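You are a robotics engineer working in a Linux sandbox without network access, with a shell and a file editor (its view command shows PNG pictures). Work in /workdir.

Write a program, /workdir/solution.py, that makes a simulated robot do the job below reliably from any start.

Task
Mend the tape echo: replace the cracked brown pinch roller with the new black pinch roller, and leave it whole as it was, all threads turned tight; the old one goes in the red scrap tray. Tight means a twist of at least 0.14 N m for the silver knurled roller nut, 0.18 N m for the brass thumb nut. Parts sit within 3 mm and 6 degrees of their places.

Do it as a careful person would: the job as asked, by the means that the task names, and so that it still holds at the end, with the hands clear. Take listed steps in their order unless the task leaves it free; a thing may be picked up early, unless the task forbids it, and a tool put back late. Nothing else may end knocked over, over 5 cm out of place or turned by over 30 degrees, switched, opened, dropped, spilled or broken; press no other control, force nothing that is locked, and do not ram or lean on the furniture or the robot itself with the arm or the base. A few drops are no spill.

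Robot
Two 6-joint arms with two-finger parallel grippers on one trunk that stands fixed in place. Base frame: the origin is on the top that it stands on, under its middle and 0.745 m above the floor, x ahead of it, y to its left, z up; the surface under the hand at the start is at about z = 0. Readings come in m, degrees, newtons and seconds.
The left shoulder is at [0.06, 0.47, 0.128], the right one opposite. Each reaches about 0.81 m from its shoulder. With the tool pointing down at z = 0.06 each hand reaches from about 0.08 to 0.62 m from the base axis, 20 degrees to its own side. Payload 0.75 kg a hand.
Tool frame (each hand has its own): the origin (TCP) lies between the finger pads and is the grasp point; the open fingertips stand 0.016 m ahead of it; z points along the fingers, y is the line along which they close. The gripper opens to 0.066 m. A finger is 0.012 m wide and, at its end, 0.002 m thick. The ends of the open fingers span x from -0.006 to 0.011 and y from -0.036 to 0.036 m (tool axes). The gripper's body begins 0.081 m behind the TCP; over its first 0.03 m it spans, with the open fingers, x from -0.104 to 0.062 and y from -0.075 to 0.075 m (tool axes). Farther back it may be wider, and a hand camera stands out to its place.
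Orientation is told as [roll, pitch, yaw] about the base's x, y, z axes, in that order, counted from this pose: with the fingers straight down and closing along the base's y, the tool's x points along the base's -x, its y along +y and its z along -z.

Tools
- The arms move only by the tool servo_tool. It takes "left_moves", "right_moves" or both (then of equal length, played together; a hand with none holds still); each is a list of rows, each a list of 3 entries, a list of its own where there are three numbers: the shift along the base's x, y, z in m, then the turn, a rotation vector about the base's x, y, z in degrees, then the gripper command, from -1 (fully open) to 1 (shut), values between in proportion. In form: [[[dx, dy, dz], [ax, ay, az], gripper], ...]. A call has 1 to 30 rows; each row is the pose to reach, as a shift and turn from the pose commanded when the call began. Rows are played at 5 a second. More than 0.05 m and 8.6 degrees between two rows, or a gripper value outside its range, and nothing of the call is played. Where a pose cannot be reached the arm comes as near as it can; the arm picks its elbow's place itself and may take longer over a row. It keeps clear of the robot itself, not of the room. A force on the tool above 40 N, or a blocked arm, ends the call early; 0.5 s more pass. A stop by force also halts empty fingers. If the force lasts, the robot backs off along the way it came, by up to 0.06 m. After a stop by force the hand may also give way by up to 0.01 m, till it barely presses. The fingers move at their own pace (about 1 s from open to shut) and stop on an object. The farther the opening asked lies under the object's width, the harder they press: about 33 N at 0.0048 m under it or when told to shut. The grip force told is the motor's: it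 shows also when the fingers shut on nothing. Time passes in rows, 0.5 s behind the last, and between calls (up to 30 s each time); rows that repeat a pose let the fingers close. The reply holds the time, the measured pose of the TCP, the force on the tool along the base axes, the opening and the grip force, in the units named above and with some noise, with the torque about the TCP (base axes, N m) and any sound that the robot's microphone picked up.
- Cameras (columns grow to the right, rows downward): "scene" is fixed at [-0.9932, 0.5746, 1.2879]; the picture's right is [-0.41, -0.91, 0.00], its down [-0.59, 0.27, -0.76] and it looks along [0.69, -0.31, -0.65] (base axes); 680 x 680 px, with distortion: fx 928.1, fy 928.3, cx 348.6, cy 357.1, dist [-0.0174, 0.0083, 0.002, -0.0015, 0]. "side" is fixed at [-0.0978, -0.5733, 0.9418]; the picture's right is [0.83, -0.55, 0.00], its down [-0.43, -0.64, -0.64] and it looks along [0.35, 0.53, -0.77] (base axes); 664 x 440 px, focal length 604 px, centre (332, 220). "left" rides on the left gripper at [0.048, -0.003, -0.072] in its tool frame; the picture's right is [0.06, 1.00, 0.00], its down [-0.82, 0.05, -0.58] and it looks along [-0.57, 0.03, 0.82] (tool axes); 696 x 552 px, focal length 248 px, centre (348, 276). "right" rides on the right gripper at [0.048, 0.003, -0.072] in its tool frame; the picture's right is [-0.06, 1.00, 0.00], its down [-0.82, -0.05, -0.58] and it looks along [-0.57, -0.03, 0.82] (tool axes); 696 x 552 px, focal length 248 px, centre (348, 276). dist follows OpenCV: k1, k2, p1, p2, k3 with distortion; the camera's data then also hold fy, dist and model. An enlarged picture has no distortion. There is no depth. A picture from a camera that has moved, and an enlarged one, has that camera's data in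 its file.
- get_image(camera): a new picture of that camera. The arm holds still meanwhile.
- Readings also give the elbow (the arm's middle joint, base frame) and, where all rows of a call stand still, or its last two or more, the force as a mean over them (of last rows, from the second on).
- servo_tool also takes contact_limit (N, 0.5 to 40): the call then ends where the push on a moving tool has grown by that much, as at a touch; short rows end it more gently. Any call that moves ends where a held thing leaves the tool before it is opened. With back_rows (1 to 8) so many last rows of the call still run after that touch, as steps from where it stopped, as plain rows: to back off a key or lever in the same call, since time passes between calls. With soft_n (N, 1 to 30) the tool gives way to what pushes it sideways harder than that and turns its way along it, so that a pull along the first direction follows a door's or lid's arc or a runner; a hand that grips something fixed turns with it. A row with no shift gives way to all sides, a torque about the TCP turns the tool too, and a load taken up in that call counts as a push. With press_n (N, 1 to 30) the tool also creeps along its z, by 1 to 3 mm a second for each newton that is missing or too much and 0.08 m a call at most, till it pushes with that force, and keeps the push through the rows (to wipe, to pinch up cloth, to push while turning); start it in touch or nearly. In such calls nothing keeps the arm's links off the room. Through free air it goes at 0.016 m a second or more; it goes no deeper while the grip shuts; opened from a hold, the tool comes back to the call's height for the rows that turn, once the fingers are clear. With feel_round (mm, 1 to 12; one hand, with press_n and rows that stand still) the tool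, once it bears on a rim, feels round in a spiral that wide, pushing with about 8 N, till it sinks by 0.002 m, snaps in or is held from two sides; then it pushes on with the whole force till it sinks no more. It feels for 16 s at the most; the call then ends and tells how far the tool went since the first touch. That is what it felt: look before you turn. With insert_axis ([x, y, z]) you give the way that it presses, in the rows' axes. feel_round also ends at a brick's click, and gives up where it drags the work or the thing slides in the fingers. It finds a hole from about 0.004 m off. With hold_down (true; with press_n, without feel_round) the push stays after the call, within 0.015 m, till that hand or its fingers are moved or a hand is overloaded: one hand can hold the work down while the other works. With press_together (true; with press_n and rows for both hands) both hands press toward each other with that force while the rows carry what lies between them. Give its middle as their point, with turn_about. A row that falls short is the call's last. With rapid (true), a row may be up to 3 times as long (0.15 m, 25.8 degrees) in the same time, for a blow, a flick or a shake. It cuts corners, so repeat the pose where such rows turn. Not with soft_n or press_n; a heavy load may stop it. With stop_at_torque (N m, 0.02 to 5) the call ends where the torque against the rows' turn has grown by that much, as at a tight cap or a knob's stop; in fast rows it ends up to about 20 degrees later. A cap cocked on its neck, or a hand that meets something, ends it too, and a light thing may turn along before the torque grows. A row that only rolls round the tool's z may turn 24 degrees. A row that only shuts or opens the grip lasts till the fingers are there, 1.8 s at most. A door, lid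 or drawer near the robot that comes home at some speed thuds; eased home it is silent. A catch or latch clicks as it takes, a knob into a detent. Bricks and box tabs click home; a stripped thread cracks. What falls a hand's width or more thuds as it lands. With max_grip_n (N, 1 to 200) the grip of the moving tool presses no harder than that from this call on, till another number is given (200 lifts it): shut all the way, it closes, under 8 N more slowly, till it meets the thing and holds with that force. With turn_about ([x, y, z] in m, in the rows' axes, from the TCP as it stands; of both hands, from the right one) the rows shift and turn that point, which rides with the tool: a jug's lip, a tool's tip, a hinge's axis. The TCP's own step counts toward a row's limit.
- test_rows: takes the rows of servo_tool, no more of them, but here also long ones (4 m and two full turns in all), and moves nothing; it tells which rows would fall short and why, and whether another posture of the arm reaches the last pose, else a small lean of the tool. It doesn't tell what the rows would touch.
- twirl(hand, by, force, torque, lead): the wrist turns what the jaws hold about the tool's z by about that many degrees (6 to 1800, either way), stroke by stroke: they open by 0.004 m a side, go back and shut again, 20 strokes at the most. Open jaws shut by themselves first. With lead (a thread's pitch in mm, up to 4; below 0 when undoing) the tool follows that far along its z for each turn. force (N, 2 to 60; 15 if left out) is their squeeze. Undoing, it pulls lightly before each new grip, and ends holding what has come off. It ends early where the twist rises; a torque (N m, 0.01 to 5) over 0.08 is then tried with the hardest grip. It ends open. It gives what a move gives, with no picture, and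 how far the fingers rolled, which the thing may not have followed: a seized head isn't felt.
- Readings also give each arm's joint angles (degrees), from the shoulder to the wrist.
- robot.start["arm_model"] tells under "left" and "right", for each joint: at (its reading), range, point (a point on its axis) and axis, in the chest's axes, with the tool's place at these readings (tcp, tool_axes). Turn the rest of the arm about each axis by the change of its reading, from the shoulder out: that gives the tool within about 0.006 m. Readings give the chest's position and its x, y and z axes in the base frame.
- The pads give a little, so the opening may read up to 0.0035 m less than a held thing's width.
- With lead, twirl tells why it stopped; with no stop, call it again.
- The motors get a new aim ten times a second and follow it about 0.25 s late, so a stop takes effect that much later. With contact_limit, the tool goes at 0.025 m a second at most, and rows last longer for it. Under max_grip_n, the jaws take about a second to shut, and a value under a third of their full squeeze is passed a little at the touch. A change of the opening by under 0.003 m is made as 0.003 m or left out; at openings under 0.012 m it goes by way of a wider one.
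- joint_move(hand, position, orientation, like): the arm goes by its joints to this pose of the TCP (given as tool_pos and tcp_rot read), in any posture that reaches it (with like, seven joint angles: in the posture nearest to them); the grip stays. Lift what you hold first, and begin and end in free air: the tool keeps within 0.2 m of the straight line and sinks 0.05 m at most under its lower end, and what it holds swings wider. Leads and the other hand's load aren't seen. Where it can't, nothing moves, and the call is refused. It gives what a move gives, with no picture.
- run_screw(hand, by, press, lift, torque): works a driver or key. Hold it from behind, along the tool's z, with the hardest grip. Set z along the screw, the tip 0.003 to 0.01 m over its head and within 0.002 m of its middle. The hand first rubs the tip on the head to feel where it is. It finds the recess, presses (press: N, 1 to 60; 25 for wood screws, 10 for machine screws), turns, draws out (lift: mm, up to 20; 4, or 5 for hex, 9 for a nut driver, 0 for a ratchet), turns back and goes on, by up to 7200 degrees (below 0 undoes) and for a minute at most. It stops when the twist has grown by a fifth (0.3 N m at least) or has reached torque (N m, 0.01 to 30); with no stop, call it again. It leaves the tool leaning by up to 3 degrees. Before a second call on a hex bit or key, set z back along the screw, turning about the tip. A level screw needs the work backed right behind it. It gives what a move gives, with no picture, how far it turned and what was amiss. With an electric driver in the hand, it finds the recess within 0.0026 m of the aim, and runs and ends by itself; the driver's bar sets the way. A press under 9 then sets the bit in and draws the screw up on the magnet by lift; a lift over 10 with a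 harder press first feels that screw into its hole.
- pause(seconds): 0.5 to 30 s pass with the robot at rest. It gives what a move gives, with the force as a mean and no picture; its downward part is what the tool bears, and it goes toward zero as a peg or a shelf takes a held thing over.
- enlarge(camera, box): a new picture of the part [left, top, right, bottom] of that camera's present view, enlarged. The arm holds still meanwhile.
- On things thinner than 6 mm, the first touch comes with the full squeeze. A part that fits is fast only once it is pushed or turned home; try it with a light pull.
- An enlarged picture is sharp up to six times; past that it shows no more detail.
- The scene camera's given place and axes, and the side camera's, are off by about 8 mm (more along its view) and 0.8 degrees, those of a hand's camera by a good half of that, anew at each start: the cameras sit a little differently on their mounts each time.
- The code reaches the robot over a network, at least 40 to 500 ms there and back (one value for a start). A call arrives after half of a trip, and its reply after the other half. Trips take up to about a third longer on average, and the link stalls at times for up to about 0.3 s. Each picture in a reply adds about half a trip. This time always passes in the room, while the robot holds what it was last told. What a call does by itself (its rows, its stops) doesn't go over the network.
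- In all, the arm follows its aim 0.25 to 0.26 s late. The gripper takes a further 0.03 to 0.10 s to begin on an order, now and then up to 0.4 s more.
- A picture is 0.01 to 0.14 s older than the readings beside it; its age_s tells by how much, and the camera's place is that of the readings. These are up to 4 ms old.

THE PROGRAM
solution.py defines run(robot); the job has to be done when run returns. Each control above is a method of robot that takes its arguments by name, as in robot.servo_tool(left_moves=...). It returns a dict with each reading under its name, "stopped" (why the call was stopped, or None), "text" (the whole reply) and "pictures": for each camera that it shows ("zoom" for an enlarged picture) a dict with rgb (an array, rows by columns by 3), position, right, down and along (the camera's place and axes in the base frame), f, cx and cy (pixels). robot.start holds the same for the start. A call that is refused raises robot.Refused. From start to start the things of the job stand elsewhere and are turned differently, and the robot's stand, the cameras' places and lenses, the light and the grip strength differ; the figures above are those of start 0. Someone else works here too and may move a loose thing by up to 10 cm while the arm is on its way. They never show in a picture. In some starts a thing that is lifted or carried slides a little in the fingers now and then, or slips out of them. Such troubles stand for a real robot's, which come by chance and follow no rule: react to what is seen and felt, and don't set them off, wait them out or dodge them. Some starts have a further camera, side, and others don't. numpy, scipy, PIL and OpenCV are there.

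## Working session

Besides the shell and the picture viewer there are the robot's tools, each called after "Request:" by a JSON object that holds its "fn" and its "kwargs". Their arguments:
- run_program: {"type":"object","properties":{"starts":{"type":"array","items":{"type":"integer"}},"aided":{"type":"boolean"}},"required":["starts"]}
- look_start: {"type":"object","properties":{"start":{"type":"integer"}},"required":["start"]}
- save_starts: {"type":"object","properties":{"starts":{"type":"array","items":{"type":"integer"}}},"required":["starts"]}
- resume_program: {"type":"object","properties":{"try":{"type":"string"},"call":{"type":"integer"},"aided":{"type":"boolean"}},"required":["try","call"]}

Start 0 reads:
clock: 0.0
left_tool_pos: [0.2748, 0.2238, 0.3368]
left_tcp_rot: [0.5, 0.4, -0.1]
left_ft_force: [0.2, 0.5, 0.9]
left_moment: [0.0, 0.04, 0.0]
left_gripper_width: 0.066
left_grasp_force: 0.1
left_joint angles: [48.9, -2.1, 0.0, 71.3, 0.0, 111.5, 48.8]
left_elbow: [0.0919, 0.433, 0.43]
right_tool_pos: [0.2915, -0.0408, 0.2972]
right_tcp_rot: [2.2, -1.2, 0.0]
right_ft_force: [0.1, -0.8, -0.2]
right_moment: [0.05, 0.0, -0.01]
right_gripper_width: 0.066
right_grasp_force: 0.0
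right_joint angles: [61.7, 37.6, 0.0, 18.4, 0.0, 121.5, 61.6]
right_elbow: [0.1691, -0.2669, 0.329]
chest position: [0.0001, -0.0, 0.1279]
chest axes: [[1.0, -0.0004, 0.0], [0.0004, 1.0, 0.0], [0.0, 0.0, 1.0]]
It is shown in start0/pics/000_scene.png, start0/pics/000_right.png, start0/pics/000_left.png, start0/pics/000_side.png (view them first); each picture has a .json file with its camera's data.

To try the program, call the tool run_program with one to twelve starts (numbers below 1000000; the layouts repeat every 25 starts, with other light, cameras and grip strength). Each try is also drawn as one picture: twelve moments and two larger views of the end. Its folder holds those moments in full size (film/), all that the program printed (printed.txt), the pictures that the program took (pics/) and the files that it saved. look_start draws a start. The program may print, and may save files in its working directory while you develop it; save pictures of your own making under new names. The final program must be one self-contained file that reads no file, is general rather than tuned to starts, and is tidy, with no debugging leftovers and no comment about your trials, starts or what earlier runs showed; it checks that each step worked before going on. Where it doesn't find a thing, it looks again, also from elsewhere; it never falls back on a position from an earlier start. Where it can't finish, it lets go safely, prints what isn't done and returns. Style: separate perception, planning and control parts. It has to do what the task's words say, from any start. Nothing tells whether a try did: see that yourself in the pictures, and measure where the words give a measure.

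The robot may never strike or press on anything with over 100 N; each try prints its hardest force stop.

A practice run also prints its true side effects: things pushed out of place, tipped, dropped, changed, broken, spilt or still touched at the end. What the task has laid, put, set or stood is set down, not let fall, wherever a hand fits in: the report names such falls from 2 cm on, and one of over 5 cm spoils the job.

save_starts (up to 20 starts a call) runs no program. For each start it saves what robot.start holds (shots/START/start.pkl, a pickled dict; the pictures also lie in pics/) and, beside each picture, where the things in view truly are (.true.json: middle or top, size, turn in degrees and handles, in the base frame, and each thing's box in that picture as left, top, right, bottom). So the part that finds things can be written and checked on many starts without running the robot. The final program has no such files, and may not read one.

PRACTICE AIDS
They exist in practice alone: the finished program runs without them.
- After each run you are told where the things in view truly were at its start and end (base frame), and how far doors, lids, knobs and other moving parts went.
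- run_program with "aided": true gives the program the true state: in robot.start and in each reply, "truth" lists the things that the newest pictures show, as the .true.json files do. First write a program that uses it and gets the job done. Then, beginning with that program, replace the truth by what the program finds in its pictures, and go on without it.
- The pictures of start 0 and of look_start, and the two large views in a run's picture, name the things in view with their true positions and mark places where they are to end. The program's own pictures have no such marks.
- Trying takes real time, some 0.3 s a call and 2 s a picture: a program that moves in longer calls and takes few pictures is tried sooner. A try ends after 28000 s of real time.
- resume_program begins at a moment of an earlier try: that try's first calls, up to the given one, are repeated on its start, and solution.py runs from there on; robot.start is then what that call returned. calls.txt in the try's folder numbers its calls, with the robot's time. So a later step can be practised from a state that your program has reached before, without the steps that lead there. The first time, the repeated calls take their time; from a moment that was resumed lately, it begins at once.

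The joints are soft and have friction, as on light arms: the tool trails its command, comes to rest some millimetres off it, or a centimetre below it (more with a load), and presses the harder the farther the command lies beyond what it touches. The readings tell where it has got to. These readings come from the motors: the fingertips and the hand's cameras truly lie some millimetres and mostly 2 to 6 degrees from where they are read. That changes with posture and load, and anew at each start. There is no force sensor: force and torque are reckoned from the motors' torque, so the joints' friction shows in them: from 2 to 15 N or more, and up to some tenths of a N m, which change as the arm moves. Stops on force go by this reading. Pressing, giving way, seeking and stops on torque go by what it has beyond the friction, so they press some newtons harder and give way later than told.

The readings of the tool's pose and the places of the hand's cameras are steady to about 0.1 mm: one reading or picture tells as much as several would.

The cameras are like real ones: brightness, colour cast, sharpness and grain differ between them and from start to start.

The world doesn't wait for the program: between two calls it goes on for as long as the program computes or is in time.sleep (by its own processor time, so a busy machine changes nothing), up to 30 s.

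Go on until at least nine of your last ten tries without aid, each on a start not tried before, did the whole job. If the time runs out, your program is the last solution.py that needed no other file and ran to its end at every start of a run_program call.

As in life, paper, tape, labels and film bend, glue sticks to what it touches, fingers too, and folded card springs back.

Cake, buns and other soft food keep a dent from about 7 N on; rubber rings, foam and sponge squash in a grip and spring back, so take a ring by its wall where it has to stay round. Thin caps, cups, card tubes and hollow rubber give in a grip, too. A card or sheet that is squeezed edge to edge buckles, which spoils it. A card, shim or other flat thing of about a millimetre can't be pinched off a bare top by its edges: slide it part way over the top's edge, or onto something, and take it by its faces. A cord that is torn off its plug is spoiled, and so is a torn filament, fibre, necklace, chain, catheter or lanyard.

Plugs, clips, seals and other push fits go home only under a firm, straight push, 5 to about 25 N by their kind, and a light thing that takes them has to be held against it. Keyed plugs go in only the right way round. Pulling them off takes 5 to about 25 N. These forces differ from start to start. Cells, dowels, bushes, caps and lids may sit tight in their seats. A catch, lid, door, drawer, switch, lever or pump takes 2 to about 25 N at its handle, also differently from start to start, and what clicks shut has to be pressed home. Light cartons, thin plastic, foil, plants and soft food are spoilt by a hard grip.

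```bash
cd /workdir; ls -laR . | head -60; nproc; python3 -c "import cv2, scipy, numpy; print(cv2.__version__, scipy.__version__, numpy.__version__)"
```

```text
.:
total 16
drwxr-xr-x  4 agent agent 4096 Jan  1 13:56 .
drwxr-xr-x 22 root  root  4096 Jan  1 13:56 ..
drwxr-xr-x  2 agent agent 4096 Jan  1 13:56 pics
drwxr-xr-x  3 agent agent 4096 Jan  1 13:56 start0

./pics:
total 8
drwxr-xr-x 2 agent agent 4096 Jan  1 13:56 .
drwxr-xr-x 4 agent agent 4096 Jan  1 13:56 ..

./start0:
total 12
drwxr-xr-x 3 agent agent 4096 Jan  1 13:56 .
drwxr-xr-x 4 agent agent 4096 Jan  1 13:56 ..
drwxr-xr-x 2 agent agent 4096 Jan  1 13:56 pics

./start0/pics:
total 2176
drwxr-xr-x 2 agent agent   4096 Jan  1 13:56 .
drwxr-xr-x 3 agent agent   4096 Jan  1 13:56 ..
-rw-r--r-- 1 agent agent    198 Jan  1  1970 000_left.json
-rw-r--r-- 1 agent agent 574951 Jan  1  1970 000_left.png
-rw-r--r-- 1 agent agent    200 Jan  1  1970 000_right.json
-rw-r--r-- 1 agent agent 486971 Jan  1  1970 000_right.png
-rw-r--r-- 1 agent agent    275 Jan  1  1970 000_scene.json
-rw-r--r-- 1 agent agent 622191 Jan  1  1970 000_scene.png
-rw-r--r-- 1 agent agent    199 Jan  1  1970 000_side.json
-rw-r--r-- 1 agent agent 514583 Jan  1  1970 000_side.png
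2
4.12.0 1.16.1 2.3.5
```

View /workdir/start0/pics/000_scene.png

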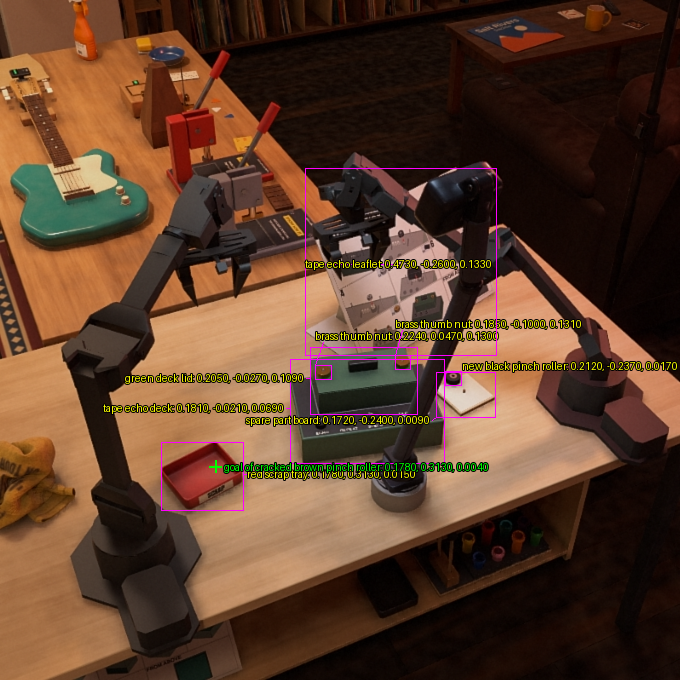

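View /workdir/start0/pics/000_right.png

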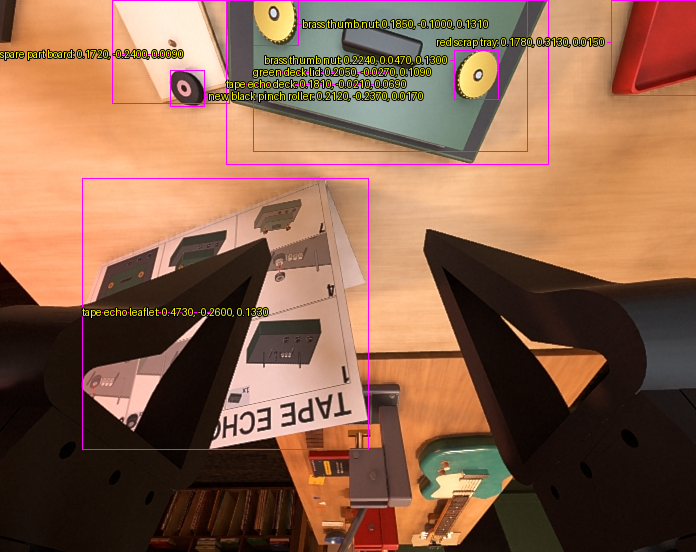

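View /workdir/start0/pics/000_left.png

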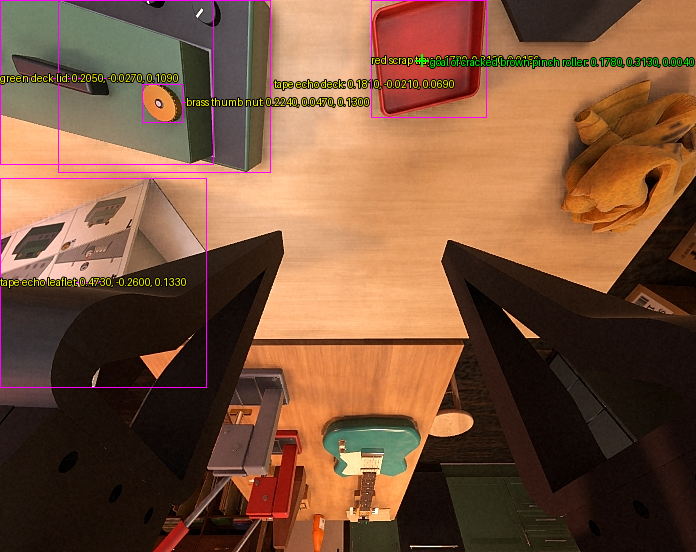

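View /workdir/start0/pics/000_side.png

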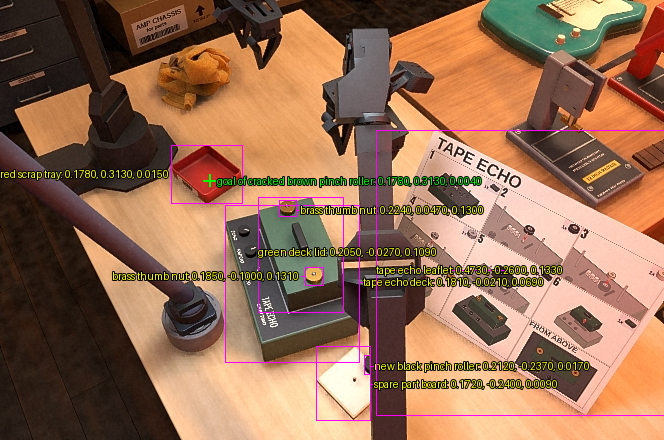

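Request:
{"fn": "save_starts", "kwargs": {"starts": [0,1,2,3,4,5,6,7,8,9,10,11,12,13,14,15,16,17,18,19]}}

```text
shots/0: start.pkl, pics/000_scene.true.json, pics/000_right.true.json, pics/000_left.true.json, pics/000_side.true.json
shots/1: start.pkl, pics/000_scene.true.json, pics/000_right.true.json, pics/000_left.true.json, pics/000_side.true.json
shots/2: start.pkl, pics/000_scene.true.json, pics/000_right.true.json, pics/000_left.true.json, pics/000_side.true.json
shots/3: start.pkl, pics/000_scene.true.json, pics/000_right.true.json, pics/000_left.true.json, pics/000_side.true.json
shots/4: start.pkl, pics/000_scene.true.json, pics/000_right.true.json, pics/000_left.true.json, pics/000_side.true.json
shots/5: start.pkl, pics/000_scene.true.json, pics/000_right.true.json, pics/000_left.true.json, pics/000_side.true.json
shots/6: start.pkl, pics/000_scene.true.json, pics/000_right.true.json, pics/000_left.true.json, pics/000_side.true.json
shots/7: start.pkl, pics/000_scene.true.json, pics/000_right.true.json, pics/000_left.true.json, pics/000_side.true.json
shots/8: start.pkl, pics/000_scene.true.json, pics/000_right.true.json, pics/000_left.true.json, pics/000_side.true.json
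shots/9: start.pkl, pics/000_scene.true.json, pics/000_right.true.json, pics/000_left.true.json, pics/000_side.true.json
shots/10: start.pkl, pics/000_scene.true.json, pics/000_right.true.json, pics/000_left.true.json, pics/000_side.true.json
shots/11: start.pkl, pics/000_scene.true.json, pics/000_right.true.json, pics/000_left.true.json, pics/000_side.true.json
shots/12: start.pkl, pics/000_scene.true.json, pics/000_right.true.json, pics/000_left.true.json, pics/000_side.true.json
shots/13: start.pkl, pics/000_scene.true.json, pics/000_right.true.json, pics/000_left.true.json, pics/000_side.true.json
shots/14: start.pkl, pics/000_scene.true.json, pics/000_right.true.json, pics/000_left.true.json, pics/000_side.true.json
shots/15: start.pkl, pics/000_scene.true.json, pics/000_right.true.json, pics/000_left.true.json, pics/000_side.true.json
shots/16: start.pkl, pics/000_scene.true.json, pics/000_right.true.json, pics/000_left.true.json, pics/000_side.true.json
shots/17: start.pkl, pics/000_scene.true.json, pics/000_right.true.json, pics/000_left.true.json, pics/000_side.true.json
shots/18: start.pkl, pics/000_scene.true.json, pics/000_right.true.json, pics/000_left.true.json, pics/000_side.true.json
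shots/19: start.pkl, pics/000_scene.true.json, pics/000_right.true.json, pics/000_left.true.json, pics/000_side.true.json
```

```bash
cd /workdir; cat start0/pics/*.json; ls -R shots | head -40
```

```text
{"position": [0.2279, 0.2199, 0.4088], "right": [-0.0578, 0.9983, 0.0098], "down": [0.8215, 0.0419, 0.5687], "along": [0.5672, 0.0409, -0.8226], "f": 247.8, "cx": 348.0, "cy": 276.0, "age_s": 0.036}{"position": [0.2418, -0.0404, 0.3676], "right": [0.0593, 0.9975, 0.0395], "down": [0.8054, -0.0712, 0.5885], "along": [0.5898, -0.0032, -0.8076], "f": 247.8, "cx": 348.0, "cy": 276.0, "age_s": 0.026}{"position": [-0.9932, 0.5746, 1.2879], "right": [-0.4147, -0.91, 0.0], "down": [-0.595, 0.2711, -0.7566], "along": [0.6885, -0.3137, -0.6539], "f": 928.1, "cx": 348.6, "cy": 357.1, "fy": 928.3, "dist": [-0.0174, 0.0083, 0.002, -0.0015, 0], "model": "radial", "age_s": 0.045}{"position": [-0.0978, -0.5733, 0.9418], "right": [0.8323, -0.5543, 0.0], "down": [-0.426, -0.6397, -0.6398], "along": [0.3546, 0.5325, -0.7686], "f": 604.4, "cx": 332.0, "cy": 220.0, "age_s": 0.025}shots:
0
1
10
11
12
13
14
15
16
17
18
19
2
3
4
5
6
7
8
9

shots/0:
pics
start.pkl

shots/0/pics:
000_left.json
000_left.png
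000_left.true.json
000_right.json
000_right.png
000_right.true.json
000_scene.json
000_scene.png
000_scene.true.json
000_side.json
000_side.png
000_side.true.json
```

```bash
cd /workdir; python3 -c "
import pickle, json
s=pickle.load(open('shots/0/start.pkl','rb'))
for k,v in s.items():
    if k=='pictures':
        for c,p in v.items(): print(c,{a:(b.shape if a=='rgb' else b) for a,b in p.items()})
    else: print(k,':',v)
"; cat shots/0/pics/000_scene.true.json; echo; cat shots/0/pics/000_right.true.json
```

```text
stopped : None
text : clock: 0.0
left_tool_pos: [0.2748, 0.2238, 0.3368]
left_tcp_rot: [0.5, 0.4, -0.1]
left_ft_force: [0.2, 0.5, 0.9]
left_moment: [0.0, 0.04, 0.0]
left_gripper_width: 0.066
left_grasp_force: 0.1
left_joint angles: [48.9, -2.1, 0.0, 71.3, 0.0, 111.5, 48.8]
left_elbow: [0.0919, 0.433, 0.43]
right_tool_pos: [0.2915, -0.0408, 0.2972]
right_tcp_rot: [2.2, -1.2, 0.0]
right_ft_force: [0.1, -0.8, -0.2]
right_moment: [0.05, 0.0, -0.01]
right_gripper_width: 0.066
right_grasp_force: 0.0
right_joint angles: [61.7, 37.6, 0.0, 18.4, 0.0, 121.5, 61.6]
right_elbow: [0.1691, -0.2669, 0.329]
chest position: [0.0001, -0.0, 0.1279]
chest axes: [[1.0, -0.0004, 0.0], [0.0004, 1.0, 0.0], [0.0, 0.0, 1.0]]
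clock : 0.0
left_tool_pos : [0.2748, 0.2238, 0.3368]
left_tcp_rot : [0.5, 0.4, -0.1]
left_ft_force : [0.2, 0.5, 0.9]
left_moment : [0.0, 0.04, 0.0]
left_gripper_width : 0.066
left_grasp_force : 0.1
left_joint angles : [48.9, -2.1, 0.0, 71.3, 0.0, 111.5, 48.8]
left_elbow : [0.0919, 0.433, 0.43]
right_tool_pos : [0.2915, -0.0408, 0.2972]
right_tcp_rot : [2.2, -1.2, 0.0]
right_ft_force : [0.1, -0.8, -0.2]
right_moment : [0.05, 0.0, -0.01]
right_gripper_width : 0.066
right_grasp_force : 0.0
right_joint angles : [61.7, 37.6, 0.0, 18.4, 0.0, 121.5, 61.6]
right_elbow : [0.1691, -0.2669, 0.329]
chest position : [0.0001, -0.0, 0.1279]
chest axes : [[1.0, -0.0004, 0.0], [0.0004, 1.0, 0.0], [0.0, 0.0, 1.0]]
scene {'position': array([-0.9932,  0.5746,  1.2879]), 'right': array([-0.4147, -0.91  ,  0.    ]), 'down': array([-0.595 ,  0.2711, -0.7566]), 'along': array([ 0.6885, -0.3137, -0.6539]), 'f': 928.1, 'cx': 348.6, 'cy': 357.1, 'fy': 928.3, 'dist': array([-0.0174,  0.0083,  0.002 , -0.0015,  0.    ]), 'model': 'radial', 'age_s': 0.045, 'rgb': (680, 680, 3)}
right {'position': array([ 0.2418, -0.0404,  0.3676]), 'right': array([0.0593, 0.9975, 0.0395]), 'down': array([ 0.8054, -0.0712,  0.5885]), 'along': array([ 0.5898, -0.0032, -0.8076]), 'f': 247.8, 'cx': 348.0, 'cy': 276.0, 'age_s': 0.026, 'rgb': (552, 696, 3)}
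left {'position': array([0.2279, 0.2199, 0.4088]), 'right': array([-0.0578,  0.9983,  0.0098]), 'down': array([0.8215, 0.0419, 0.5687]), 'along': array([ 0.5672,  0.0409, -0.8226]), 'f': 247.8, 'cx': 348.0, 'cy': 276.0, 'age_s': 0.036, 'rgb': (552, 696, 3)}
side {'position': array([-0.0978, -0.5733,  0.9418]), 'right': array([ 0.8323, -0.5543,  0.    ]), 'down': array([-0.426 , -0.6397, -0.6398]), 'along': array([ 0.3546,  0.5325, -0.7686]), 'f': 604.4, 'cx': 332.0, 'cy': 220.0, 'age_s': 0.025, 'rgb': (440, 664, 3)}
arm_model : {'left': {'at': [48.89, -2.11, 0.01, 71.27, 0.0, 111.5, 48.77], 'range': [[-175.0, 175.0], [-104.0, 70.0], [0.0, 0.0], [2.0, 178.0], [-175.0, 175.0], [-105.0, 126.0], [-175.0, 175.0]], 'point': [[0.06, 0.47, -0.048], [0.06, 0.47, 0.0], [0.06, 0.47, 0.0], [0.0919, 0.4335, 0.302], [0.2148, 0.2926, 0.3732], [0.2762, 0.2222, 0.4087], [0.2754, 0.2231, 0.304]], 'axis': [[0.0, 0.0, -1.0], [0.7535, 0.6575, 0.0], [0.0, 0.0, 0.0], [0.7535, 0.6575, 0.0], [-0.6145, 0.7042, -0.3557], [0.7534, 0.6575, 0.0], [0.0077, -0.0088, 0.9999]], 'slides': [False, False, False, False, False, False, False], 'tcp': [0.2748, 0.224, 0.209], 'tool_axes': [[-1.0, 0.0013, 0.0069], [0.0014, 1.0, 0.0088], [-0.0069, 0.0088, -0.9999]]}, 'right': {'at': [61.67, 37.61, 0.0, 18.44, 0.01, 121.46, 61.58], 'range': [[-175.0, 175.0], [-104.0, 70.0], [0.0, 0.0], [2.0, 178.0], [-175.0, 175.0], [-105.0, 126.0], [-175.0, 175.0]], 'point': [[0.06, -0.47, -0.048], [0.06, -0.47, 0.0], [0.06, -0.47, 0.0], [0.1693, -0.2673, 0.2013], [0.248, -0.1213, 0.313], [0.2874, -0.0482, 0.3689], [0.2895, -0.0442, 0.2642]], 'axis': [[0.0, 0.0, 1.0], [-0.8802, 0.4745, 0.0], [0.0, 0.0, 0.0], [-0.8802, 0.4745, 0.0], [0.3937, 0.7302, 0.5584], [-0.8803, 0.4745, 0.0001], [0.0205, 0.0382, -0.9991]], 'slides': [False, False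, False, False, False, False, False], 'tcp': [0.2915, -0.0406, 0.1693], 'tool_axes': [[-0.9998, -0.0005, -0.0213], [-0.0013, 0.9993, 0.0381], [0.0213, 0.0382, -0.999]]}}
{"time_s": 0.0, "things": [{"name": "tape echo deck", "centre": [0.181, -0.021, 0.069], "size": [0.27, 0.17, 0.137], "yaw": -105.0, "tilt": 0, "foot_top_z": [0.0, 0.137], "box": [290, 359, 444, 463]}, {"name": "new black pinch roller", "centre": [0.212, -0.237, 0.017], "size": [0.032, 0.03, 0.014], "yaw": 105.0, "tilt": 0, "foot_top_z": [0.01, 0.024], "box": [445, 371, 461, 385]}, {"name": "green deck lid", "centre": [0.205, -0.027, 0.109], "size": [0.186, 0.1, 0.077], "yaw": -105.0, "tilt": 0, "foot_top_z": [0.07, 0.147], "box": [310, 347, 417, 414]}, {"name": "brass thumb nut", "centre": [0.224, 0.047, 0.13], "size": [0.028, 0.027, 0.011], "yaw": -105.0, "tilt": 0, "foot_top_z": [0.125, 0.136], "box": [315, 365, 331, 379]}, {"name": "brass thumb nut", "centre": [0.185, -0.1, 0.131], "size": [0.028, 0.027, 0.011], "yaw": -105.0, "tilt": 0, "foot_top_z": [0.125, 0.136], "box": [395, 355, 410, 369]}, {"name": "echo scrap", "top": [0.178, 0.313, 0.004], "size": [0.114, 0.094], "yaw": -78.0}, {"name": "tape echo leaflet", "centre": [0.473, -0.26, 0.133], "size": [0.42, 0.193, 0.265], "yaw": -72.0, "tilt": 0, "foot_top_z": [0.0, 0.265], "box": [305, 168, 496, 355]}, {"name": "red scrap tray", "centre": [0.178, 0.313, 0.015], "size": [0.12, 0.1, 0.03], "yaw": -78.0, "tilt": 0, "foot_top_z": [0.0, 0.03], "box": [161, 442, 243, 510]}, {"name": "spare part board", "centre": [0.172, -0.24, 0.009], "size": [0.09, 0.09, 0.018], "yaw": -81.0, "tilt": 0, "foot_top_z": [0.0, 0.018], "box": [436, 372, 495, 417]}]}
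{"time_s": 0.0, "things": [{"name": "tape echo deck", "centre": [0.181, -0.021, 0.069], "size": [0.27, 0.17, 0.137], "yaw": -105.0, "tilt": 0, "foot_top_z": [0.0, 0.137], "box": [226, 0, 548, 164]}, {"name": "new black pinch roller", "centre": [0.212, -0.237, 0.017], "size": [0.032, 0.03, 0.014], "yaw": 105.0, "tilt": 0, "foot_top_z": [0.01, 0.024], "box": [170, 70, 204, 106]}, {"name": "green deck lid", "centre": [0.205, -0.027, 0.109], "size": [0.186, 0.1, 0.077], "yaw": -105.0, "tilt": 0, "foot_top_z": [0.07, 0.147], "box": [253, 0, 527, 151]}, {"name": "brass thumb nut", "centre": [0.224, 0.047, 0.13], "size": [0.028, 0.027, 0.011], "yaw": -105.0, "tilt": 0, "foot_top_z": [0.125, 0.136], "box": [454, 50, 498, 99]}, {"name": "brass thumb nut", "centre": [0.185, -0.1, 0.131], "size": [0.028, 0.027, 0.011], "yaw": -105.0, "tilt": 0, "foot_top_z": [0.125, 0.136], "box": [253, 0, 298, 45]}, {"name": "echo scrap", "top": [0.178, 0.313, 0.004], "size": [0.114, 0.094], "yaw": -78.0}, {"name": "tape echo leaflet", "centre": [0.473, -0.26, 0.133], "size": [0.42, 0.193, 0.265], "yaw": -72.0, "tilt": 0, "foot_top_z": [0.0, 0.265], "box": [82, 178, 368, 449]}, {"name": "red scrap tray", "centre": [0.178, 0.313, 0.015], "size": [0.12, 0.1, 0.03], "yaw": -78.0, "tilt": 0, "foot_top_z": [0.0, 0.03], "box": [611, 0, 696, 95]}, {"name": "spare part board", "centre": [0.172, -0.24, 0.009], "size": [0.09, 0.09, 0.018], "yaw": -81.0, "tilt": 0, "foot_top_z": [0.0, 0.018], "box": [112, 0, 229, 103]}]}
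```

```bash
cd /workdir; python3 -c "
import pickle, json, glob
for i in range(20):
    s=pickle.load(open(f'shots/{i}/start.pkl','rb'))
    T={}
    for f in glob.glob(f'shots/{i}/pics/*.true.json'):
        for t in json.load(open(f))['things']:
            T[(t['name'],tuple(t.get('centre',t.get('top'))))]=t
    print('----',i, list(s['pictures']), s['left_tool_pos'], s['right_tool_pos'], s['chest position'], s['arm_model']['left']['point'][1], s['pictures']['scene']['position'], s['pictures']['left']['f'], s['pictures']['right']['f'], s['pictures']['left']['rgb'].shape)
    for k,t in sorted(T.items()):
        if k[0]!='echo scrap': print('  ',k[0],k[1],t['size'],t['yaw'],t.get('foot_top_z'))
"
```

```text
---- 0 ['scene', 'right', 'left', 'side'] [0.2748, 0.2238, 0.3368] [0.2915, -0.0408, 0.2972] [0.0001, -0.0, 0.1279] [0.06, 0.47, 0.0] [-0.9932  0.5746  1.2879] 247.8 247.8 (552, 696, 3)
   brass thumb nut (0.185, -0.1, 0.131) [0.028, 0.027, 0.011] -105.0 [0.125, 0.136]
   brass thumb nut (0.224, 0.047, 0.13) [0.028, 0.027, 0.011] -105.0 [0.125, 0.136]
   green deck lid (0.205, -0.027, 0.109) [0.186, 0.1, 0.077] -105.0 [0.07, 0.147]
   new black pinch roller (0.212, -0.237, 0.017) [0.032, 0.03, 0.014] 105.0 [0.01, 0.024]
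   red scrap tray (0.178, 0.313, 0.015) [0.12, 0.1, 0.03] -78.0 [0.0, 0.03]
   spare part board (0.172, -0.24, 0.009) [0.09, 0.09, 0.018] -81.0 [0.0, 0.018]
   tape echo deck (0.181, -0.021, 0.069) [0.27, 0.17, 0.137] -105.0 [0.0, 0.137]
   tape echo leaflet (0.473, -0.26, 0.133) [0.42, 0.193, 0.265] -72.0 [0.0, 0.265]
---- 1 ['scene', 'right', 'left', 'side'] [0.2865, 0.0497, 0.2968] [0.3069, -0.2845, 0.2996] [-0.0, -0.0001, 0.1279] [0.06, 0.47, 0.0] [ 0.9188 -0.7825  1.0595] 247.8 247.8 (552, 696, 3)
   brass thumb nut (0.285, -0.051, 0.13) [0.028, 0.027, 0.011] -80.0 [0.125, 0.136]
   brass thumb nut (0.311, -0.201, 0.131) [0.028, 0.027, 0.011] -80.0 [0.125, 0.136]
   green deck lid (0.298, -0.126, 0.109) [0.186, 0.1, 0.077] -80.0 [0.07, 0.147]
   new black pinch roller (0.253, -0.448, 0.017) [0.032, 0.03, 0.014] -53.0 [0.01, 0.024]
   red scrap tray (0.232, 0.162, 0.015) [0.12, 0.1, 0.03] -75.0 [0.0, 0.03]
   spare part board (0.232, -0.421, 0.009) [0.09, 0.09, 0.018] -105.0 [0.0, 0.018]
   tape echo deck (0.275, -0.13, 0.069) [0.27, 0.17, 0.137] -80.0 [0.0, 0.137]
   tape echo leaflet (0.593, -0.345, 0.133) [0.42, 0.193, 0.265] -93.0 [0.0, 0.265]
---- 2 ['scene', 'right', 'left', 'side'] [0.3008, 0.4698, 0.3336] [0.3054, -0.2864, 0.3379] [0.0001, -0.0001, 0.128] [0.06, 0.47, 0.0] [-0.232   0.3987  1.0474] 247.8 247.8 (552, 696, 3)
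   brass thumb nut (0.181, -0.057, 0.13) [0.028, 0.027, 0.011] -54.0 [0.125, 0.136]
   brass thumb nut (0.271, -0.18, 0.131) [0.028, 0.027, 0.011] -54.0 [0.125, 0.136]
   green deck lid (0.226, -0.118, 0.109) [0.186, 0.1, 0.077] -54.0 [0.07, 0.147]
   new black pinch roller (0.295, -0.347, 0.012) [0.032, 0.03, 0.014] 110.0 [-0.003, 0.027]
   spare part board (0.245, -0.4, 0.009) [0.09, 0.09, 0.018] -90.0 [0.0, 0.018]
   tape echo deck (0.206, -0.133, 0.069) [0.27, 0.17, 0.137] -54.0 [0.0, 0.137]
   tape echo leaflet (0.512, -0.323, 0.133) [0.42, 0.193, 0.265] -83.0 [0.0, 0.265]Traceback (most recent call last):
  File "<string>", line 11, in <module>
    if k[0]!='echo scrap': print('  ',k[0],k[1],t['size'],t['yaw'],t.get('foot_top_z'))
                                                ~^^^^^^^^
KeyError: 'size'
```

```bash
cd /workdir; python3 -c "
import pickle, json, glob
for i in range(20):
    s=pickle.load(open(f'shots/{i}/start.pkl','rb'))
    T={}
    for f in glob.glob(f'shots/{i}/pics/*.true.json'):
        for t in json.load(open(f))['things']:
            T[(t['name'],tuple(t.get('centre',t.get('top',[]))))]=t
    print('----',i, len(s['pictures']), s['left_tool_pos'], s['right_tool_pos'],  s['pictures']['scene']['position'], s['pictures']['left']['f'], s['pictures']['right']['f'], s['pictures']['scene']['rgb'].shape)
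    for k,t in sorted(T.items()):
        if 'size' not in t: print(t); continue
        if k[0] not in ('echo scrap','brass thumb nut','green deck lid'): print('  ',k[0],k[1],t['size'] if 'roller' in k[0] else '',t['yaw'],t.get('tilt'),t.get('foot_top_z'))
"
```

```text
---- 0 4 [0.2748, 0.2238, 0.3368] [0.2915, -0.0408, 0.2972] [-0.9932  0.5746  1.2879] 247.8 247.8 (680, 680, 3)
   new black pinch roller (0.212, -0.237, 0.017) [0.032, 0.03, 0.014] 105.0 0 [0.01, 0.024]
   red scrap tray (0.178, 0.313, 0.015)  -78.0 0 [0.0, 0.03]
   spare part board (0.172, -0.24, 0.009)  -81.0 0 [0.0, 0.018]
   tape echo deck (0.181, -0.021, 0.069)  -105.0 0 [0.0, 0.137]
   tape echo leaflet (0.473, -0.26, 0.133)  -72.0 0 [0.0, 0.265]
---- 1 4 [0.2865, 0.0497, 0.2968] [0.3069, -0.2845, 0.2996] [ 0.9188 -0.7825  1.0595] 247.8 247.8 (680, 680, 3)
   new black pinch roller (0.253, -0.448, 0.017) [0.032, 0.03, 0.014] -53.0 0 [0.01, 0.024]
   red scrap tray (0.232, 0.162, 0.015)  -75.0 0 [0.0, 0.03]
   spare part board (0.232, -0.421, 0.009)  -105.0 0 [0.0, 0.018]
   tape echo deck (0.275, -0.13, 0.069)  -80.0 0 [0.0, 0.137]
   tape echo leaflet (0.593, -0.345, 0.133)  -93.0 0 [0.0, 0.265]
---- 2 4 [0.3008, 0.4698, 0.3336] [0.3054, -0.2864, 0.3379] [-0.232   0.3987  1.0474] 247.8 247.8 (680, 680, 3)
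   new black pinch roller (0.295, -0.347, 0.012) [0.032, 0.03, 0.014] 110.0 23 [-0.003, 0.027]
   spare part board (0.245, -0.4, 0.009)  -90.0 0 [0.0, 0.018]
   tape echo deck (0.206, -0.133, 0.069)  -54.0 0 [0.0, 0.137]
   tape echo leaflet (0.512, -0.323, 0.133)  -83.0 0 [0.0, 0.265]
{'name': 'yellow tour t-shirt', 'centre': [0.357, 0.486, 0.031], 'corners': [[0.378, 0.397, 0.074], [0.461, 0.557, 0.002], [0.308, 0.579, 0.001], [0.28, 0.387, 0.019]], 'top_z': 0.1, 'own_corners': [[0.368, 0.454, 0.009], [0.375, 0.48, 0.001], [0.443, 0.544, 0.001], [0.257, 0.458, 0.002]], 'lies_open': 0.21, 'neck': [0.34, 0.529, 0.002], 'box': [286, 94, 428, 242]}
---- 3 4 [0.3007, 0.4695, 0.3259] [0.3636, -0.4002, 0.3] [-0.2136  1.3799  1.1785] 247.8 247.8 (680, 680, 3)
   new black pinch roller (0.196, -0.452, 0.014) [0.032, 0.03, 0.014] 72.0 32 [-0.003, 0.032]
   spare part board (0.242, -0.405, 0.009)  -85.0 0 [0.0, 0.018]
   tape echo deck (0.26, -0.183, 0.069)  -112.0 0 [0.0, 0.137]
   tape echo leaflet (0.574, -0.387, 0.133)  -102.0 0 [0.0, 0.265]
{'name': 'yellow tour t-shirt', 'centre': [0.357, 0.486, 0.031], 'corners': [[0.378, 0.397, 0.074], [0.461, 0.557, 0.002], [0.308, 0.579, 0.001], [0.28, 0.387, 0.019]], 'top_z': 0.1, 'own_corners': [[0.368, 0.454, 0.009], [0.375, 0.48, 0.001], [0.443, 0.544, 0.001], [0.257, 0.458, 0.002]], 'lies_open': 0.21, 'neck': [0.34, 0.529, 0.002], 'box': [271, 121, 407, 260]}
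---- 4 4 [0.397, 0.4694, 0.2945] [0.3232, -0.2654, 0.2998] [-0.2857  0.8836  1.1186] 247.8 247.8 (680, 680, 3)
   new black pinch roller (0.196, -0.458, 0.014) [0.032, 0.03, 0.014] -8.0 33 [-0.001, 0.03]
   spare part board (0.224, -0.414, 0.009)  -103.0 0 [0.0, 0.018]
   tape echo deck (0.28, -0.169, 0.069)  -55.0 0 [0.0, 0.137]
   tape echo leaflet (0.573, -0.382, 0.133)  -88.0 0 [0.0, 0.265]
{'name': 'yellow tour t-shirt', 'centre': [0.357, 0.486, 0.031], 'corners': [[0.378, 0.397, 0.074], [0.461, 0.557, 0.002], [0.308, 0.579, 0.001], [0.28, 0.387, 0.019]], 'top_z': 0.1, 'own_corners': [[0.368, 0.454, 0.009], [0.375, 0.48, 0.001], [0.443, 0.544, 0.001], [0.257, 0.458, 0.002]], 'lies_open': 0.21, 'neck': [0.34, 0.529, 0.002], 'box': [256, 0, 446, 195]}
---- 5 4 [0.3002, 0.4697, 0.326] [0.3133, -0.2777, 0.3001] [ 0.0046 -0.6454  1.0063] 247.8 247.8 (680, 680, 3)
   new black pinch roller (0.259, -0.389, 0.017) [0.032, 0.03, 0.014] -48.0 0 [0.01, 0.024]
   spare part board (0.244, -0.351, 0.009)  -116.0 0 [0.0, 0.018]
   tape echo deck (0.227, -0.108, 0.069)  -90.0 0 [0.0, 0.137]
   tape echo leaflet (0.523, -0.36, 0.133)  -83.0 0 [0.0, 0.265]
{'name': 'yellow tour t-shirt', 'centre': [0.357, 0.486, 0.031], 'corners': [[0.378, 0.397, 0.074], [0.461, 0.557, 0.002], [0.308, 0.579, 0.001], [0.28, 0.387, 0.019]], 'top_z': 0.1, 'own_corners': [[0.368, 0.454, 0.009], [0.375, 0.48, 0.001], [0.443, 0.544, 0.001], [0.257, 0.458, 0.002]], 'lies_open': 0.21, 'neck': [0.34, 0.529, 0.002], 'box': [273, 84, 418, 240]}
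---- 6 4 [0.3005, 0.4697, 0.3261] [0.341, -0.3994, 0.3262] [-0.1354  0.4921  1.0392] 247.8 247.8 (680, 680, 3)
   new black pinch roller (0.21, -0.451, 0.015) [0.032, 0.03, 0.014] 107.0 36 [-0.002, 0.032]
   red scrap tray (0.245, 0.169, 0.015)  -101.0 0 [0.0, 0.03]
   spare part board (0.244, -0.403, 0.009)  -92.0 0 [0.0, 0.018]
   tape echo deck (0.205, -0.172, 0.069)  -67.0 0 [0.0, 0.137]
   tape echo leaflet (0.539, -0.385, 0.133)  -93.0 0 [0.0, 0.265]
{'name': 'yellow tour t-shirt', 'centre': [0.356, 0.486, 0.031], 'corners': [[0.378, 0.397, 0.074], [0.461, 0.557, 0.002], [0.307, 0.579, 0.001], [0.28, 0.388, 0.019]], 'top_z': 0.1, 'own_corners': [[0.368, 0.454, 0.009], [0.375, 0.48, 0.001], [0.443, 0.544, 0.001], [0.257, 0.459, 0.002]], 'lies_open': 0.21, 'neck': [0.34, 0.53, 0.002], 'box': [266, 91, 410, 241]}
---- 7 4 [0.3003, 0.4704, 0.3261] [0.2966, -0.2954, 0.2995] [-0.5851  0.8111  0.9253] 247.8 247.8 (680, 680, 3)
   new black pinch roller (0.296, -0.352, 0.013) [0.032, 0.03, 0.014] 121.0 27 [0.0, 0.026]
   red scrap tray (0.278, 0.166, 0.015)  -62.0 0 [0.0, 0.03]
   spare part board (0.245, -0.4, 0.009)  -90.0 0 [0.0, 0.018]
   tape echo deck (0.272, -0.15, 0.069)  -53.0 0 [0.0, 0.137]
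   tape echo leaflet (0.542, -0.341, 0.133)  -91.0 0 [0.0, 0.265]
{'name': 'yellow tour t-shirt', 'centre': [0.356, 0.486, 0.031], 'corners': [[0.378, 0.397, 0.074], [0.461, 0.557, 0.002], [0.307, 0.579, 0.001], [0.28, 0.388, 0.019]], 'top_z': 0.1, 'own_corners': [[0.368, 0.454, 0.009], [0.375, 0.48, 0.001], [0.443, 0.544, 0.001], [0.257, 0.459, 0.002]], 'lies_open': 0.21, 'neck': [0.34, 0.53, 0.002], 'box': [292, 104, 432, 255]}
---- 8 4 [0.3006, 0.4697, 0.3263] [0.2817, -0.2154, 0.2989] [-0.4077  0.7345  1.1813] 247.8 247.8 (680, 680, 3)
   new black pinch roller (0.196, -0.348, 0.013) [0.032, 0.03, 0.014] 43.0 24 [-0.003, 0.028]
   spare part board (0.248, -0.392, 0.009)  -91.0 0 [0.0, 0.018]
   tape echo deck (0.203, -0.131, 0.069)  -67.0 0 [0.0, 0.137]
   tape echo leaflet (0.573, -0.33, 0.133)  -92.0 0 [0.0, 0.265]
{'name': 'yellow tour t-shirt', 'centre': [0.357, 0.486, 0.031], 'corners': [[0.378, 0.397, 0.074], [0.461, 0.557, 0.002], [0.308, 0.579, 0.001], [0.28, 0.387, 0.019]], 'top_z': 0.1, 'own_corners': [[0.368, 0.454, 0.009], [0.375, 0.48, 0.001], [0.443, 0.544, 0.001], [0.257, 0.458, 0.002]], 'lies_open': 0.21, 'neck': [0.34, 0.529, 0.002], 'box': [278, 89, 427, 243]}
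---- 9 4 [0.2719, 0.1023, 0.2985] [0.3087, -0.1738, 0.2987] [-0.2163  0.3706  0.9489] 247.8 247.8 (680, 680, 3)
   new black pinch roller (0.217, -0.332, 0.017) [0.032, 0.03, 0.014] -130.0 0 [0.01, 0.024]
   red scrap tray (0.151, 0.233, 0.015)  -106.0 0 [0.0, 0.03]
   spare part board (0.189, -0.308, 0.009)  -73.0 0 [0.0, 0.018]
   tape echo deck (0.208, -0.075, 0.069)  -74.0 0 [0.0, 0.137]
   tape echo leaflet (0.469, -0.303, 0.133)  -83.0 0 [0.0, 0.265]
---- 10 4 [0.3006, 0.47, 0.3256] [0.2861, -0.3855, 0.373] [-0.1444  0.4828  1.0355] 247.8 247.8 (680, 680, 3)
   new black pinch roller (0.243, -0.5, 0.015) [0.032, 0.03, 0.014] 119.0 35 [-0.002, 0.031]
   spare part board (0.245, -0.449, 0.009)  -75.0 0 [0.0, 0.018]
   tape echo deck (0.324, -0.22, 0.069)  -110.0 0 [0.0, 0.137]
   tape echo leaflet (0.571, -0.393, 0.133)  -89.0 0 [0.0, 0.265]
{'name': 'yellow tour t-shirt', 'centre': [0.356, 0.436, 0.031], 'corners': [[0.378, 0.347, 0.074], [0.461, 0.507, 0.002], [0.307, 0.529, 0.001], [0.28, 0.338, 0.019]], 'top_z': 0.1, 'own_corners': [[0.368, 0.404, 0.009], [0.375, 0.43, 0.001], [0.443, 0.494, 0.001], [0.257, 0.409, 0.002]], 'lies_open': 0.21, 'neck': [0.34, 0.48, 0.002], 'box': [234, 94, 382, 245]}
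---- 11 4 [0.3005, 0.4703, 0.326] [0.2764, -0.3144, 0.361] [-0.1415  0.5778  0.916 ] 247.8 247.8 (680, 680, 3)
   new black pinch roller (0.254, -0.443, 0.017) [0.032, 0.03, 0.014] -172.0 0 [0.01, 0.024]
   spare part board (0.231, -0.407, 0.009)  -101.0 0 [0.0, 0.018]
   tape echo deck (0.288, -0.176, 0.069)  -67.0 0 [0.0, 0.137]
   tape echo leaflet (0.587, -0.411, 0.133)  -100.0 0 [0.0, 0.265]
{'name': 'yellow tour t-shirt', 'centre': [0.357, 0.486, 0.031], 'corners': [[0.378, 0.397, 0.074], [0.461, 0.557, 0.002], [0.308, 0.579, 0.001], [0.28, 0.387, 0.019]], 'top_z': 0.1, 'own_corners': [[0.368, 0.454, 0.009], [0.375, 0.48, 0.001], [0.443, 0.544, 0.001], [0.257, 0.458, 0.002]], 'lies_open': 0.21, 'neck': [0.34, 0.529, 0.002], 'box': [284, 95, 426, 248]}
---- 12 4 [0.2805, 0.0757, 0.2979] [0.2614, -0.1257, 0.2984] [-0.8925  0.767   1.1556] 247.8 247.8 (680, 680, 3)
   new black pinch roller (0.228, -0.376, 0.014) [0.032, 0.03, 0.014] 113.0 32 [0.0, 0.028]
   red scrap tray (0.277, 0.208, 0.015)  -67.0 0 [0.0, 0.03]
   spare part board (0.26, -0.328, 0.009)  -65.0 0 [0.0, 0.018]
   tape echo deck (0.21, -0.06, 0.069)  -104.0 0 [0.0, 0.137]
   tape echo leaflet (0.528, -0.374, 0.133)  -78.0 0 [0.0, 0.265]
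---- 13 4 [0.3007, 0.4699, 0.3256] [0.3916, -0.4571, 0.3002] [-0.2001  0.595   0.9149] 247.8 247.8 (680, 680, 3)
   new black pinch roller (0.231, -0.439, 0.017) [0.032, 0.03, 0.014] -3.0 0 [0.01, 0.024]
   spare part board (0.239, -0.41, 0.009)  -86.0 0 [0.0, 0.018]
   tape echo deck (0.253, -0.157, 0.069)  -102.0 0 [0.0, 0.137]
   tape echo leaflet (0.49, -0.378, 0.133)  -89.0 0 [0.0, 0.265]
{'name': 'yellow tour t-shirt', 'centre': [0.357, 0.436, 0.031], 'corners': [[0.378, 0.347, 0.074], [0.461, 0.507, 0.002], [0.308, 0.529, 0.001], [0.28, 0.337, 0.019]], 'top_z': 0.1, 'own_corners': [[0.368, 0.404, 0.009], [0.375, 0.43, 0.001], [0.443, 0.494, 0.001], [0.257, 0.408, 0.002]], 'lies_open': 0.21, 'neck': [0.34, 0.479, 0.002], 'box': [242, 98, 390, 248]}
---- 14 4 [0.3005, 0.4701, 0.3263] [0.296, -0.2962, 0.3001] [-0.1319  0.5856  0.9312] 247.8 247.8 (680, 680, 3)
   new black pinch roller (0.21, -0.42, 0.017) [0.032, 0.03, 0.014] 159.0 0 [0.01, 0.024]
   red scrap tray (0.267, 0.158, 0.015)  -109.0 0 [0.0, 0.03]
   spare part board (0.246, -0.414, 0.009)  -99.0 0 [0.0, 0.018]
   tape echo deck (0.304, -0.167, 0.069)  -75.0 0 [0.0, 0.137]
   tape echo leaflet (0.592, -0.346, 0.133)  -89.0 0 [0.0, 0.265]
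{'name': 'yellow tour t-shirt', 'centre': [0.356, 0.486, 0.031], 'corners': [[0.378, 0.397, 0.074], [0.461, 0.557, 0.002], [0.307, 0.579, 0.001], [0.28, 0.388, 0.019]], 'top_z': 0.1, 'own_corners': [[0.368, 0.454, 0.009], [0.375, 0.48, 0.001], [0.443, 0.544, 0.001], [0.257, 0.459, 0.002]], 'lies_open': 0.21, 'neck': [0.34, 0.53, 0.002], 'box': [312, 106, 451, 256]}
---- 15 4 [0.2702, 0.1071, 0.2978] [0.2593, -0.1308, 0.3293] [ 0.7635 -0.0309  0.9623] 247.8 247.8 (680, 680, 3)
   new black pinch roller (0.24, -0.305, 0.017) [0.032, 0.03, 0.014] 38.0 0 [0.01, 0.024]
   red scrap tray (0.24, 0.202, 0.015)  -86.0 0 [0.0, 0.03]
   spare part board (0.196, -0.324, 0.009)  -100.0 0 [0.0, 0.018]
   tape echo deck (0.253, -0.074, 0.069)  -73.0 0 [0.0, 0.137]
---- 16 4 [0.2851, 0.0571, 0.2986] [0.2568, -0.1345, 0.2995] [-0.4386 -0.7334  1.1135] 247.8 247.8 (680, 680, 3)
   new black pinch roller (0.293, -0.279, 0.015) [0.032, 0.03, 0.014] 43.0 37 [-0.004, 0.034]
   red scrap tray (0.194, 0.219, 0.015)  -70.0 0 [0.0, 0.03]
   spare part board (0.245, -0.3, 0.009)  -90.0 0 [0.0, 0.018]
   tape echo deck (0.209, -0.078, 0.069)  -110.0 0 [0.0, 0.137]
   tape echo leaflet (0.546, -0.34, 0.133)  -96.0 0 [0.0, 0.265]
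---- 17 4 [0.3007, 0.4698, 0.3257] [0.3621, -0.4668, 0.2999] [-0.3037 -0.7909  1.197 ] 247.8 247.8 (680, 680, 3)
   new black pinch roller (0.291, -0.396, 0.013) [0.032, 0.03, 0.014] 93.0 24 [0.0, 0.026]
   red scrap tray (0.269, 0.164, 0.015)  -113.0 0 [0.0, 0.03]
   spare part board (0.236, -0.387, 0.009)  -84.0 0 [0.0, 0.018]
   tape echo deck (0.188, -0.173, 0.069)  -87.0 0 [0.0, 0.137]
   tape echo leaflet (0.517, -0.305, 0.133)  -83.0 0 [0.0, 0.265]
{'name': 'yellow tour t-shirt', 'centre': [0.356, 0.486, 0.031], 'corners': [[0.378, 0.397, 0.074], [0.461, 0.557, 0.002], [0.307, 0.579, 0.001], [0.28, 0.388, 0.019]], 'top_z': 0.1, 'own_corners': [[0.368, 0.454, 0.009], [0.375, 0.48, 0.001], [0.443, 0.544, 0.001], [0.257, 0.459, 0.002]], 'lies_open': 0.21, 'neck': [0.34, 0.53, 0.002], 'box': [271, 99, 414, 248]}
---- 18 4 [0.3009, 0.4702, 0.3342] [0.2902, -0.3022, 0.3359] [-0.1017  0.7161  0.8414] 247.8 247.8 (680, 680, 3)
   new black pinch roller (0.19, -0.421, 0.017) [0.032, 0.03, 0.014] -145.0 0 [0.01, 0.024]
   spare part board (0.231, -0.403, 0.009)  -88.0 0 [0.0, 0.018]
   tape echo deck (0.189, -0.179, 0.069)  -65.0 0 [0.0, 0.137]
   tape echo leaflet (0.553, -0.421, 0.133)  -101.0 0 [0.0, 0.265]
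{'name': 'yellow tour t-shirt', 'centre': [0.357, 0.486, 0.031], 'corners': [[0.378, 0.397, 0.074], [0.461, 0.557, 0.002], [0.308, 0.579, 0.001], [0.28, 0.387, 0.019]], 'top_z': 0.1, 'own_corners': [[0.368, 0.454, 0.009], [0.375, 0.48, 0.001], [0.443, 0.544, 0.001], [0.257, 0.458, 0.002]], 'lies_open': 0.21, 'neck': [0.34, 0.529, 0.002], 'box': [290, 103, 428, 247]}
---- 19 4 [0.2815, 0.0737, 0.2976] [0.3036, -0.1831, 0.2987] [-0.4596  0.2876  1.2256] 247.8 247.8 (680, 680, 3)
   new black pinch roller (0.222, -0.323, 0.014) [0.032, 0.03, 0.014] 50.0 31 [-0.003, 0.031]
   red scrap tray (0.261, 0.199, 0.015)  -115.0 0 [0.0, 0.03]
   spare part board (0.243, -0.368, 0.009)  -66.0 0 [0.0, 0.018]
   tape echo deck (0.258, -0.091, 0.069)  -91.0 0 [0.0, 0.137]
   tape echo leaflet (0.527, -0.392, 0.133)  -77.0 0 [0.0, 0.265]
```

```bash
cd /workdir; mkdir -p tmp; cat > montage.py <<'EOF'
import sys, cv2, numpy as np
def montage(files, out, cols, w):
    ims=[]
    for f in files:
        im=cv2.imread(f) if isinstance(f,str) else f
        s=w/im.shape[1]
        im=cv2.resize(im,None,fx=s,fy=s,interpolation=cv2.INTER_AREA if s<1 else cv2.INTER_CUBIC)
        if isinstance(f,str): cv2.putText(im,f[-32:],(3,12),0,0.4,(0,255,255),1)
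        ims.append(im)
    h=max(i.shape[0] for i in ims)
    rows=(len(ims)+cols-1)//cols
    M=np.zeros((rows*h,cols*w,3),np.uint8)
    for k,i in enumerate(ims):
        M[k//cols*h:k//cols*h+i.shape[0],k%cols*w:k%cols*w+i.shape[1]]=i[:,:w]
    cv2.imwrite(out,M)
if __name__=='__main__':
    montage(sys.argv[4:],sys.argv[1],int(sys.argv[2]),int(sys.argv[3]))
EOF
python3 montage.py tmp/m1.png 3 600 shots/{2,3,4,6,10,16}/pics/000_scene.png
python3 montage.py tmp/m2.png 3 600 shots/{2,3,4,6,10,16}/pics/000_right.png
```

```text
(no output)
```

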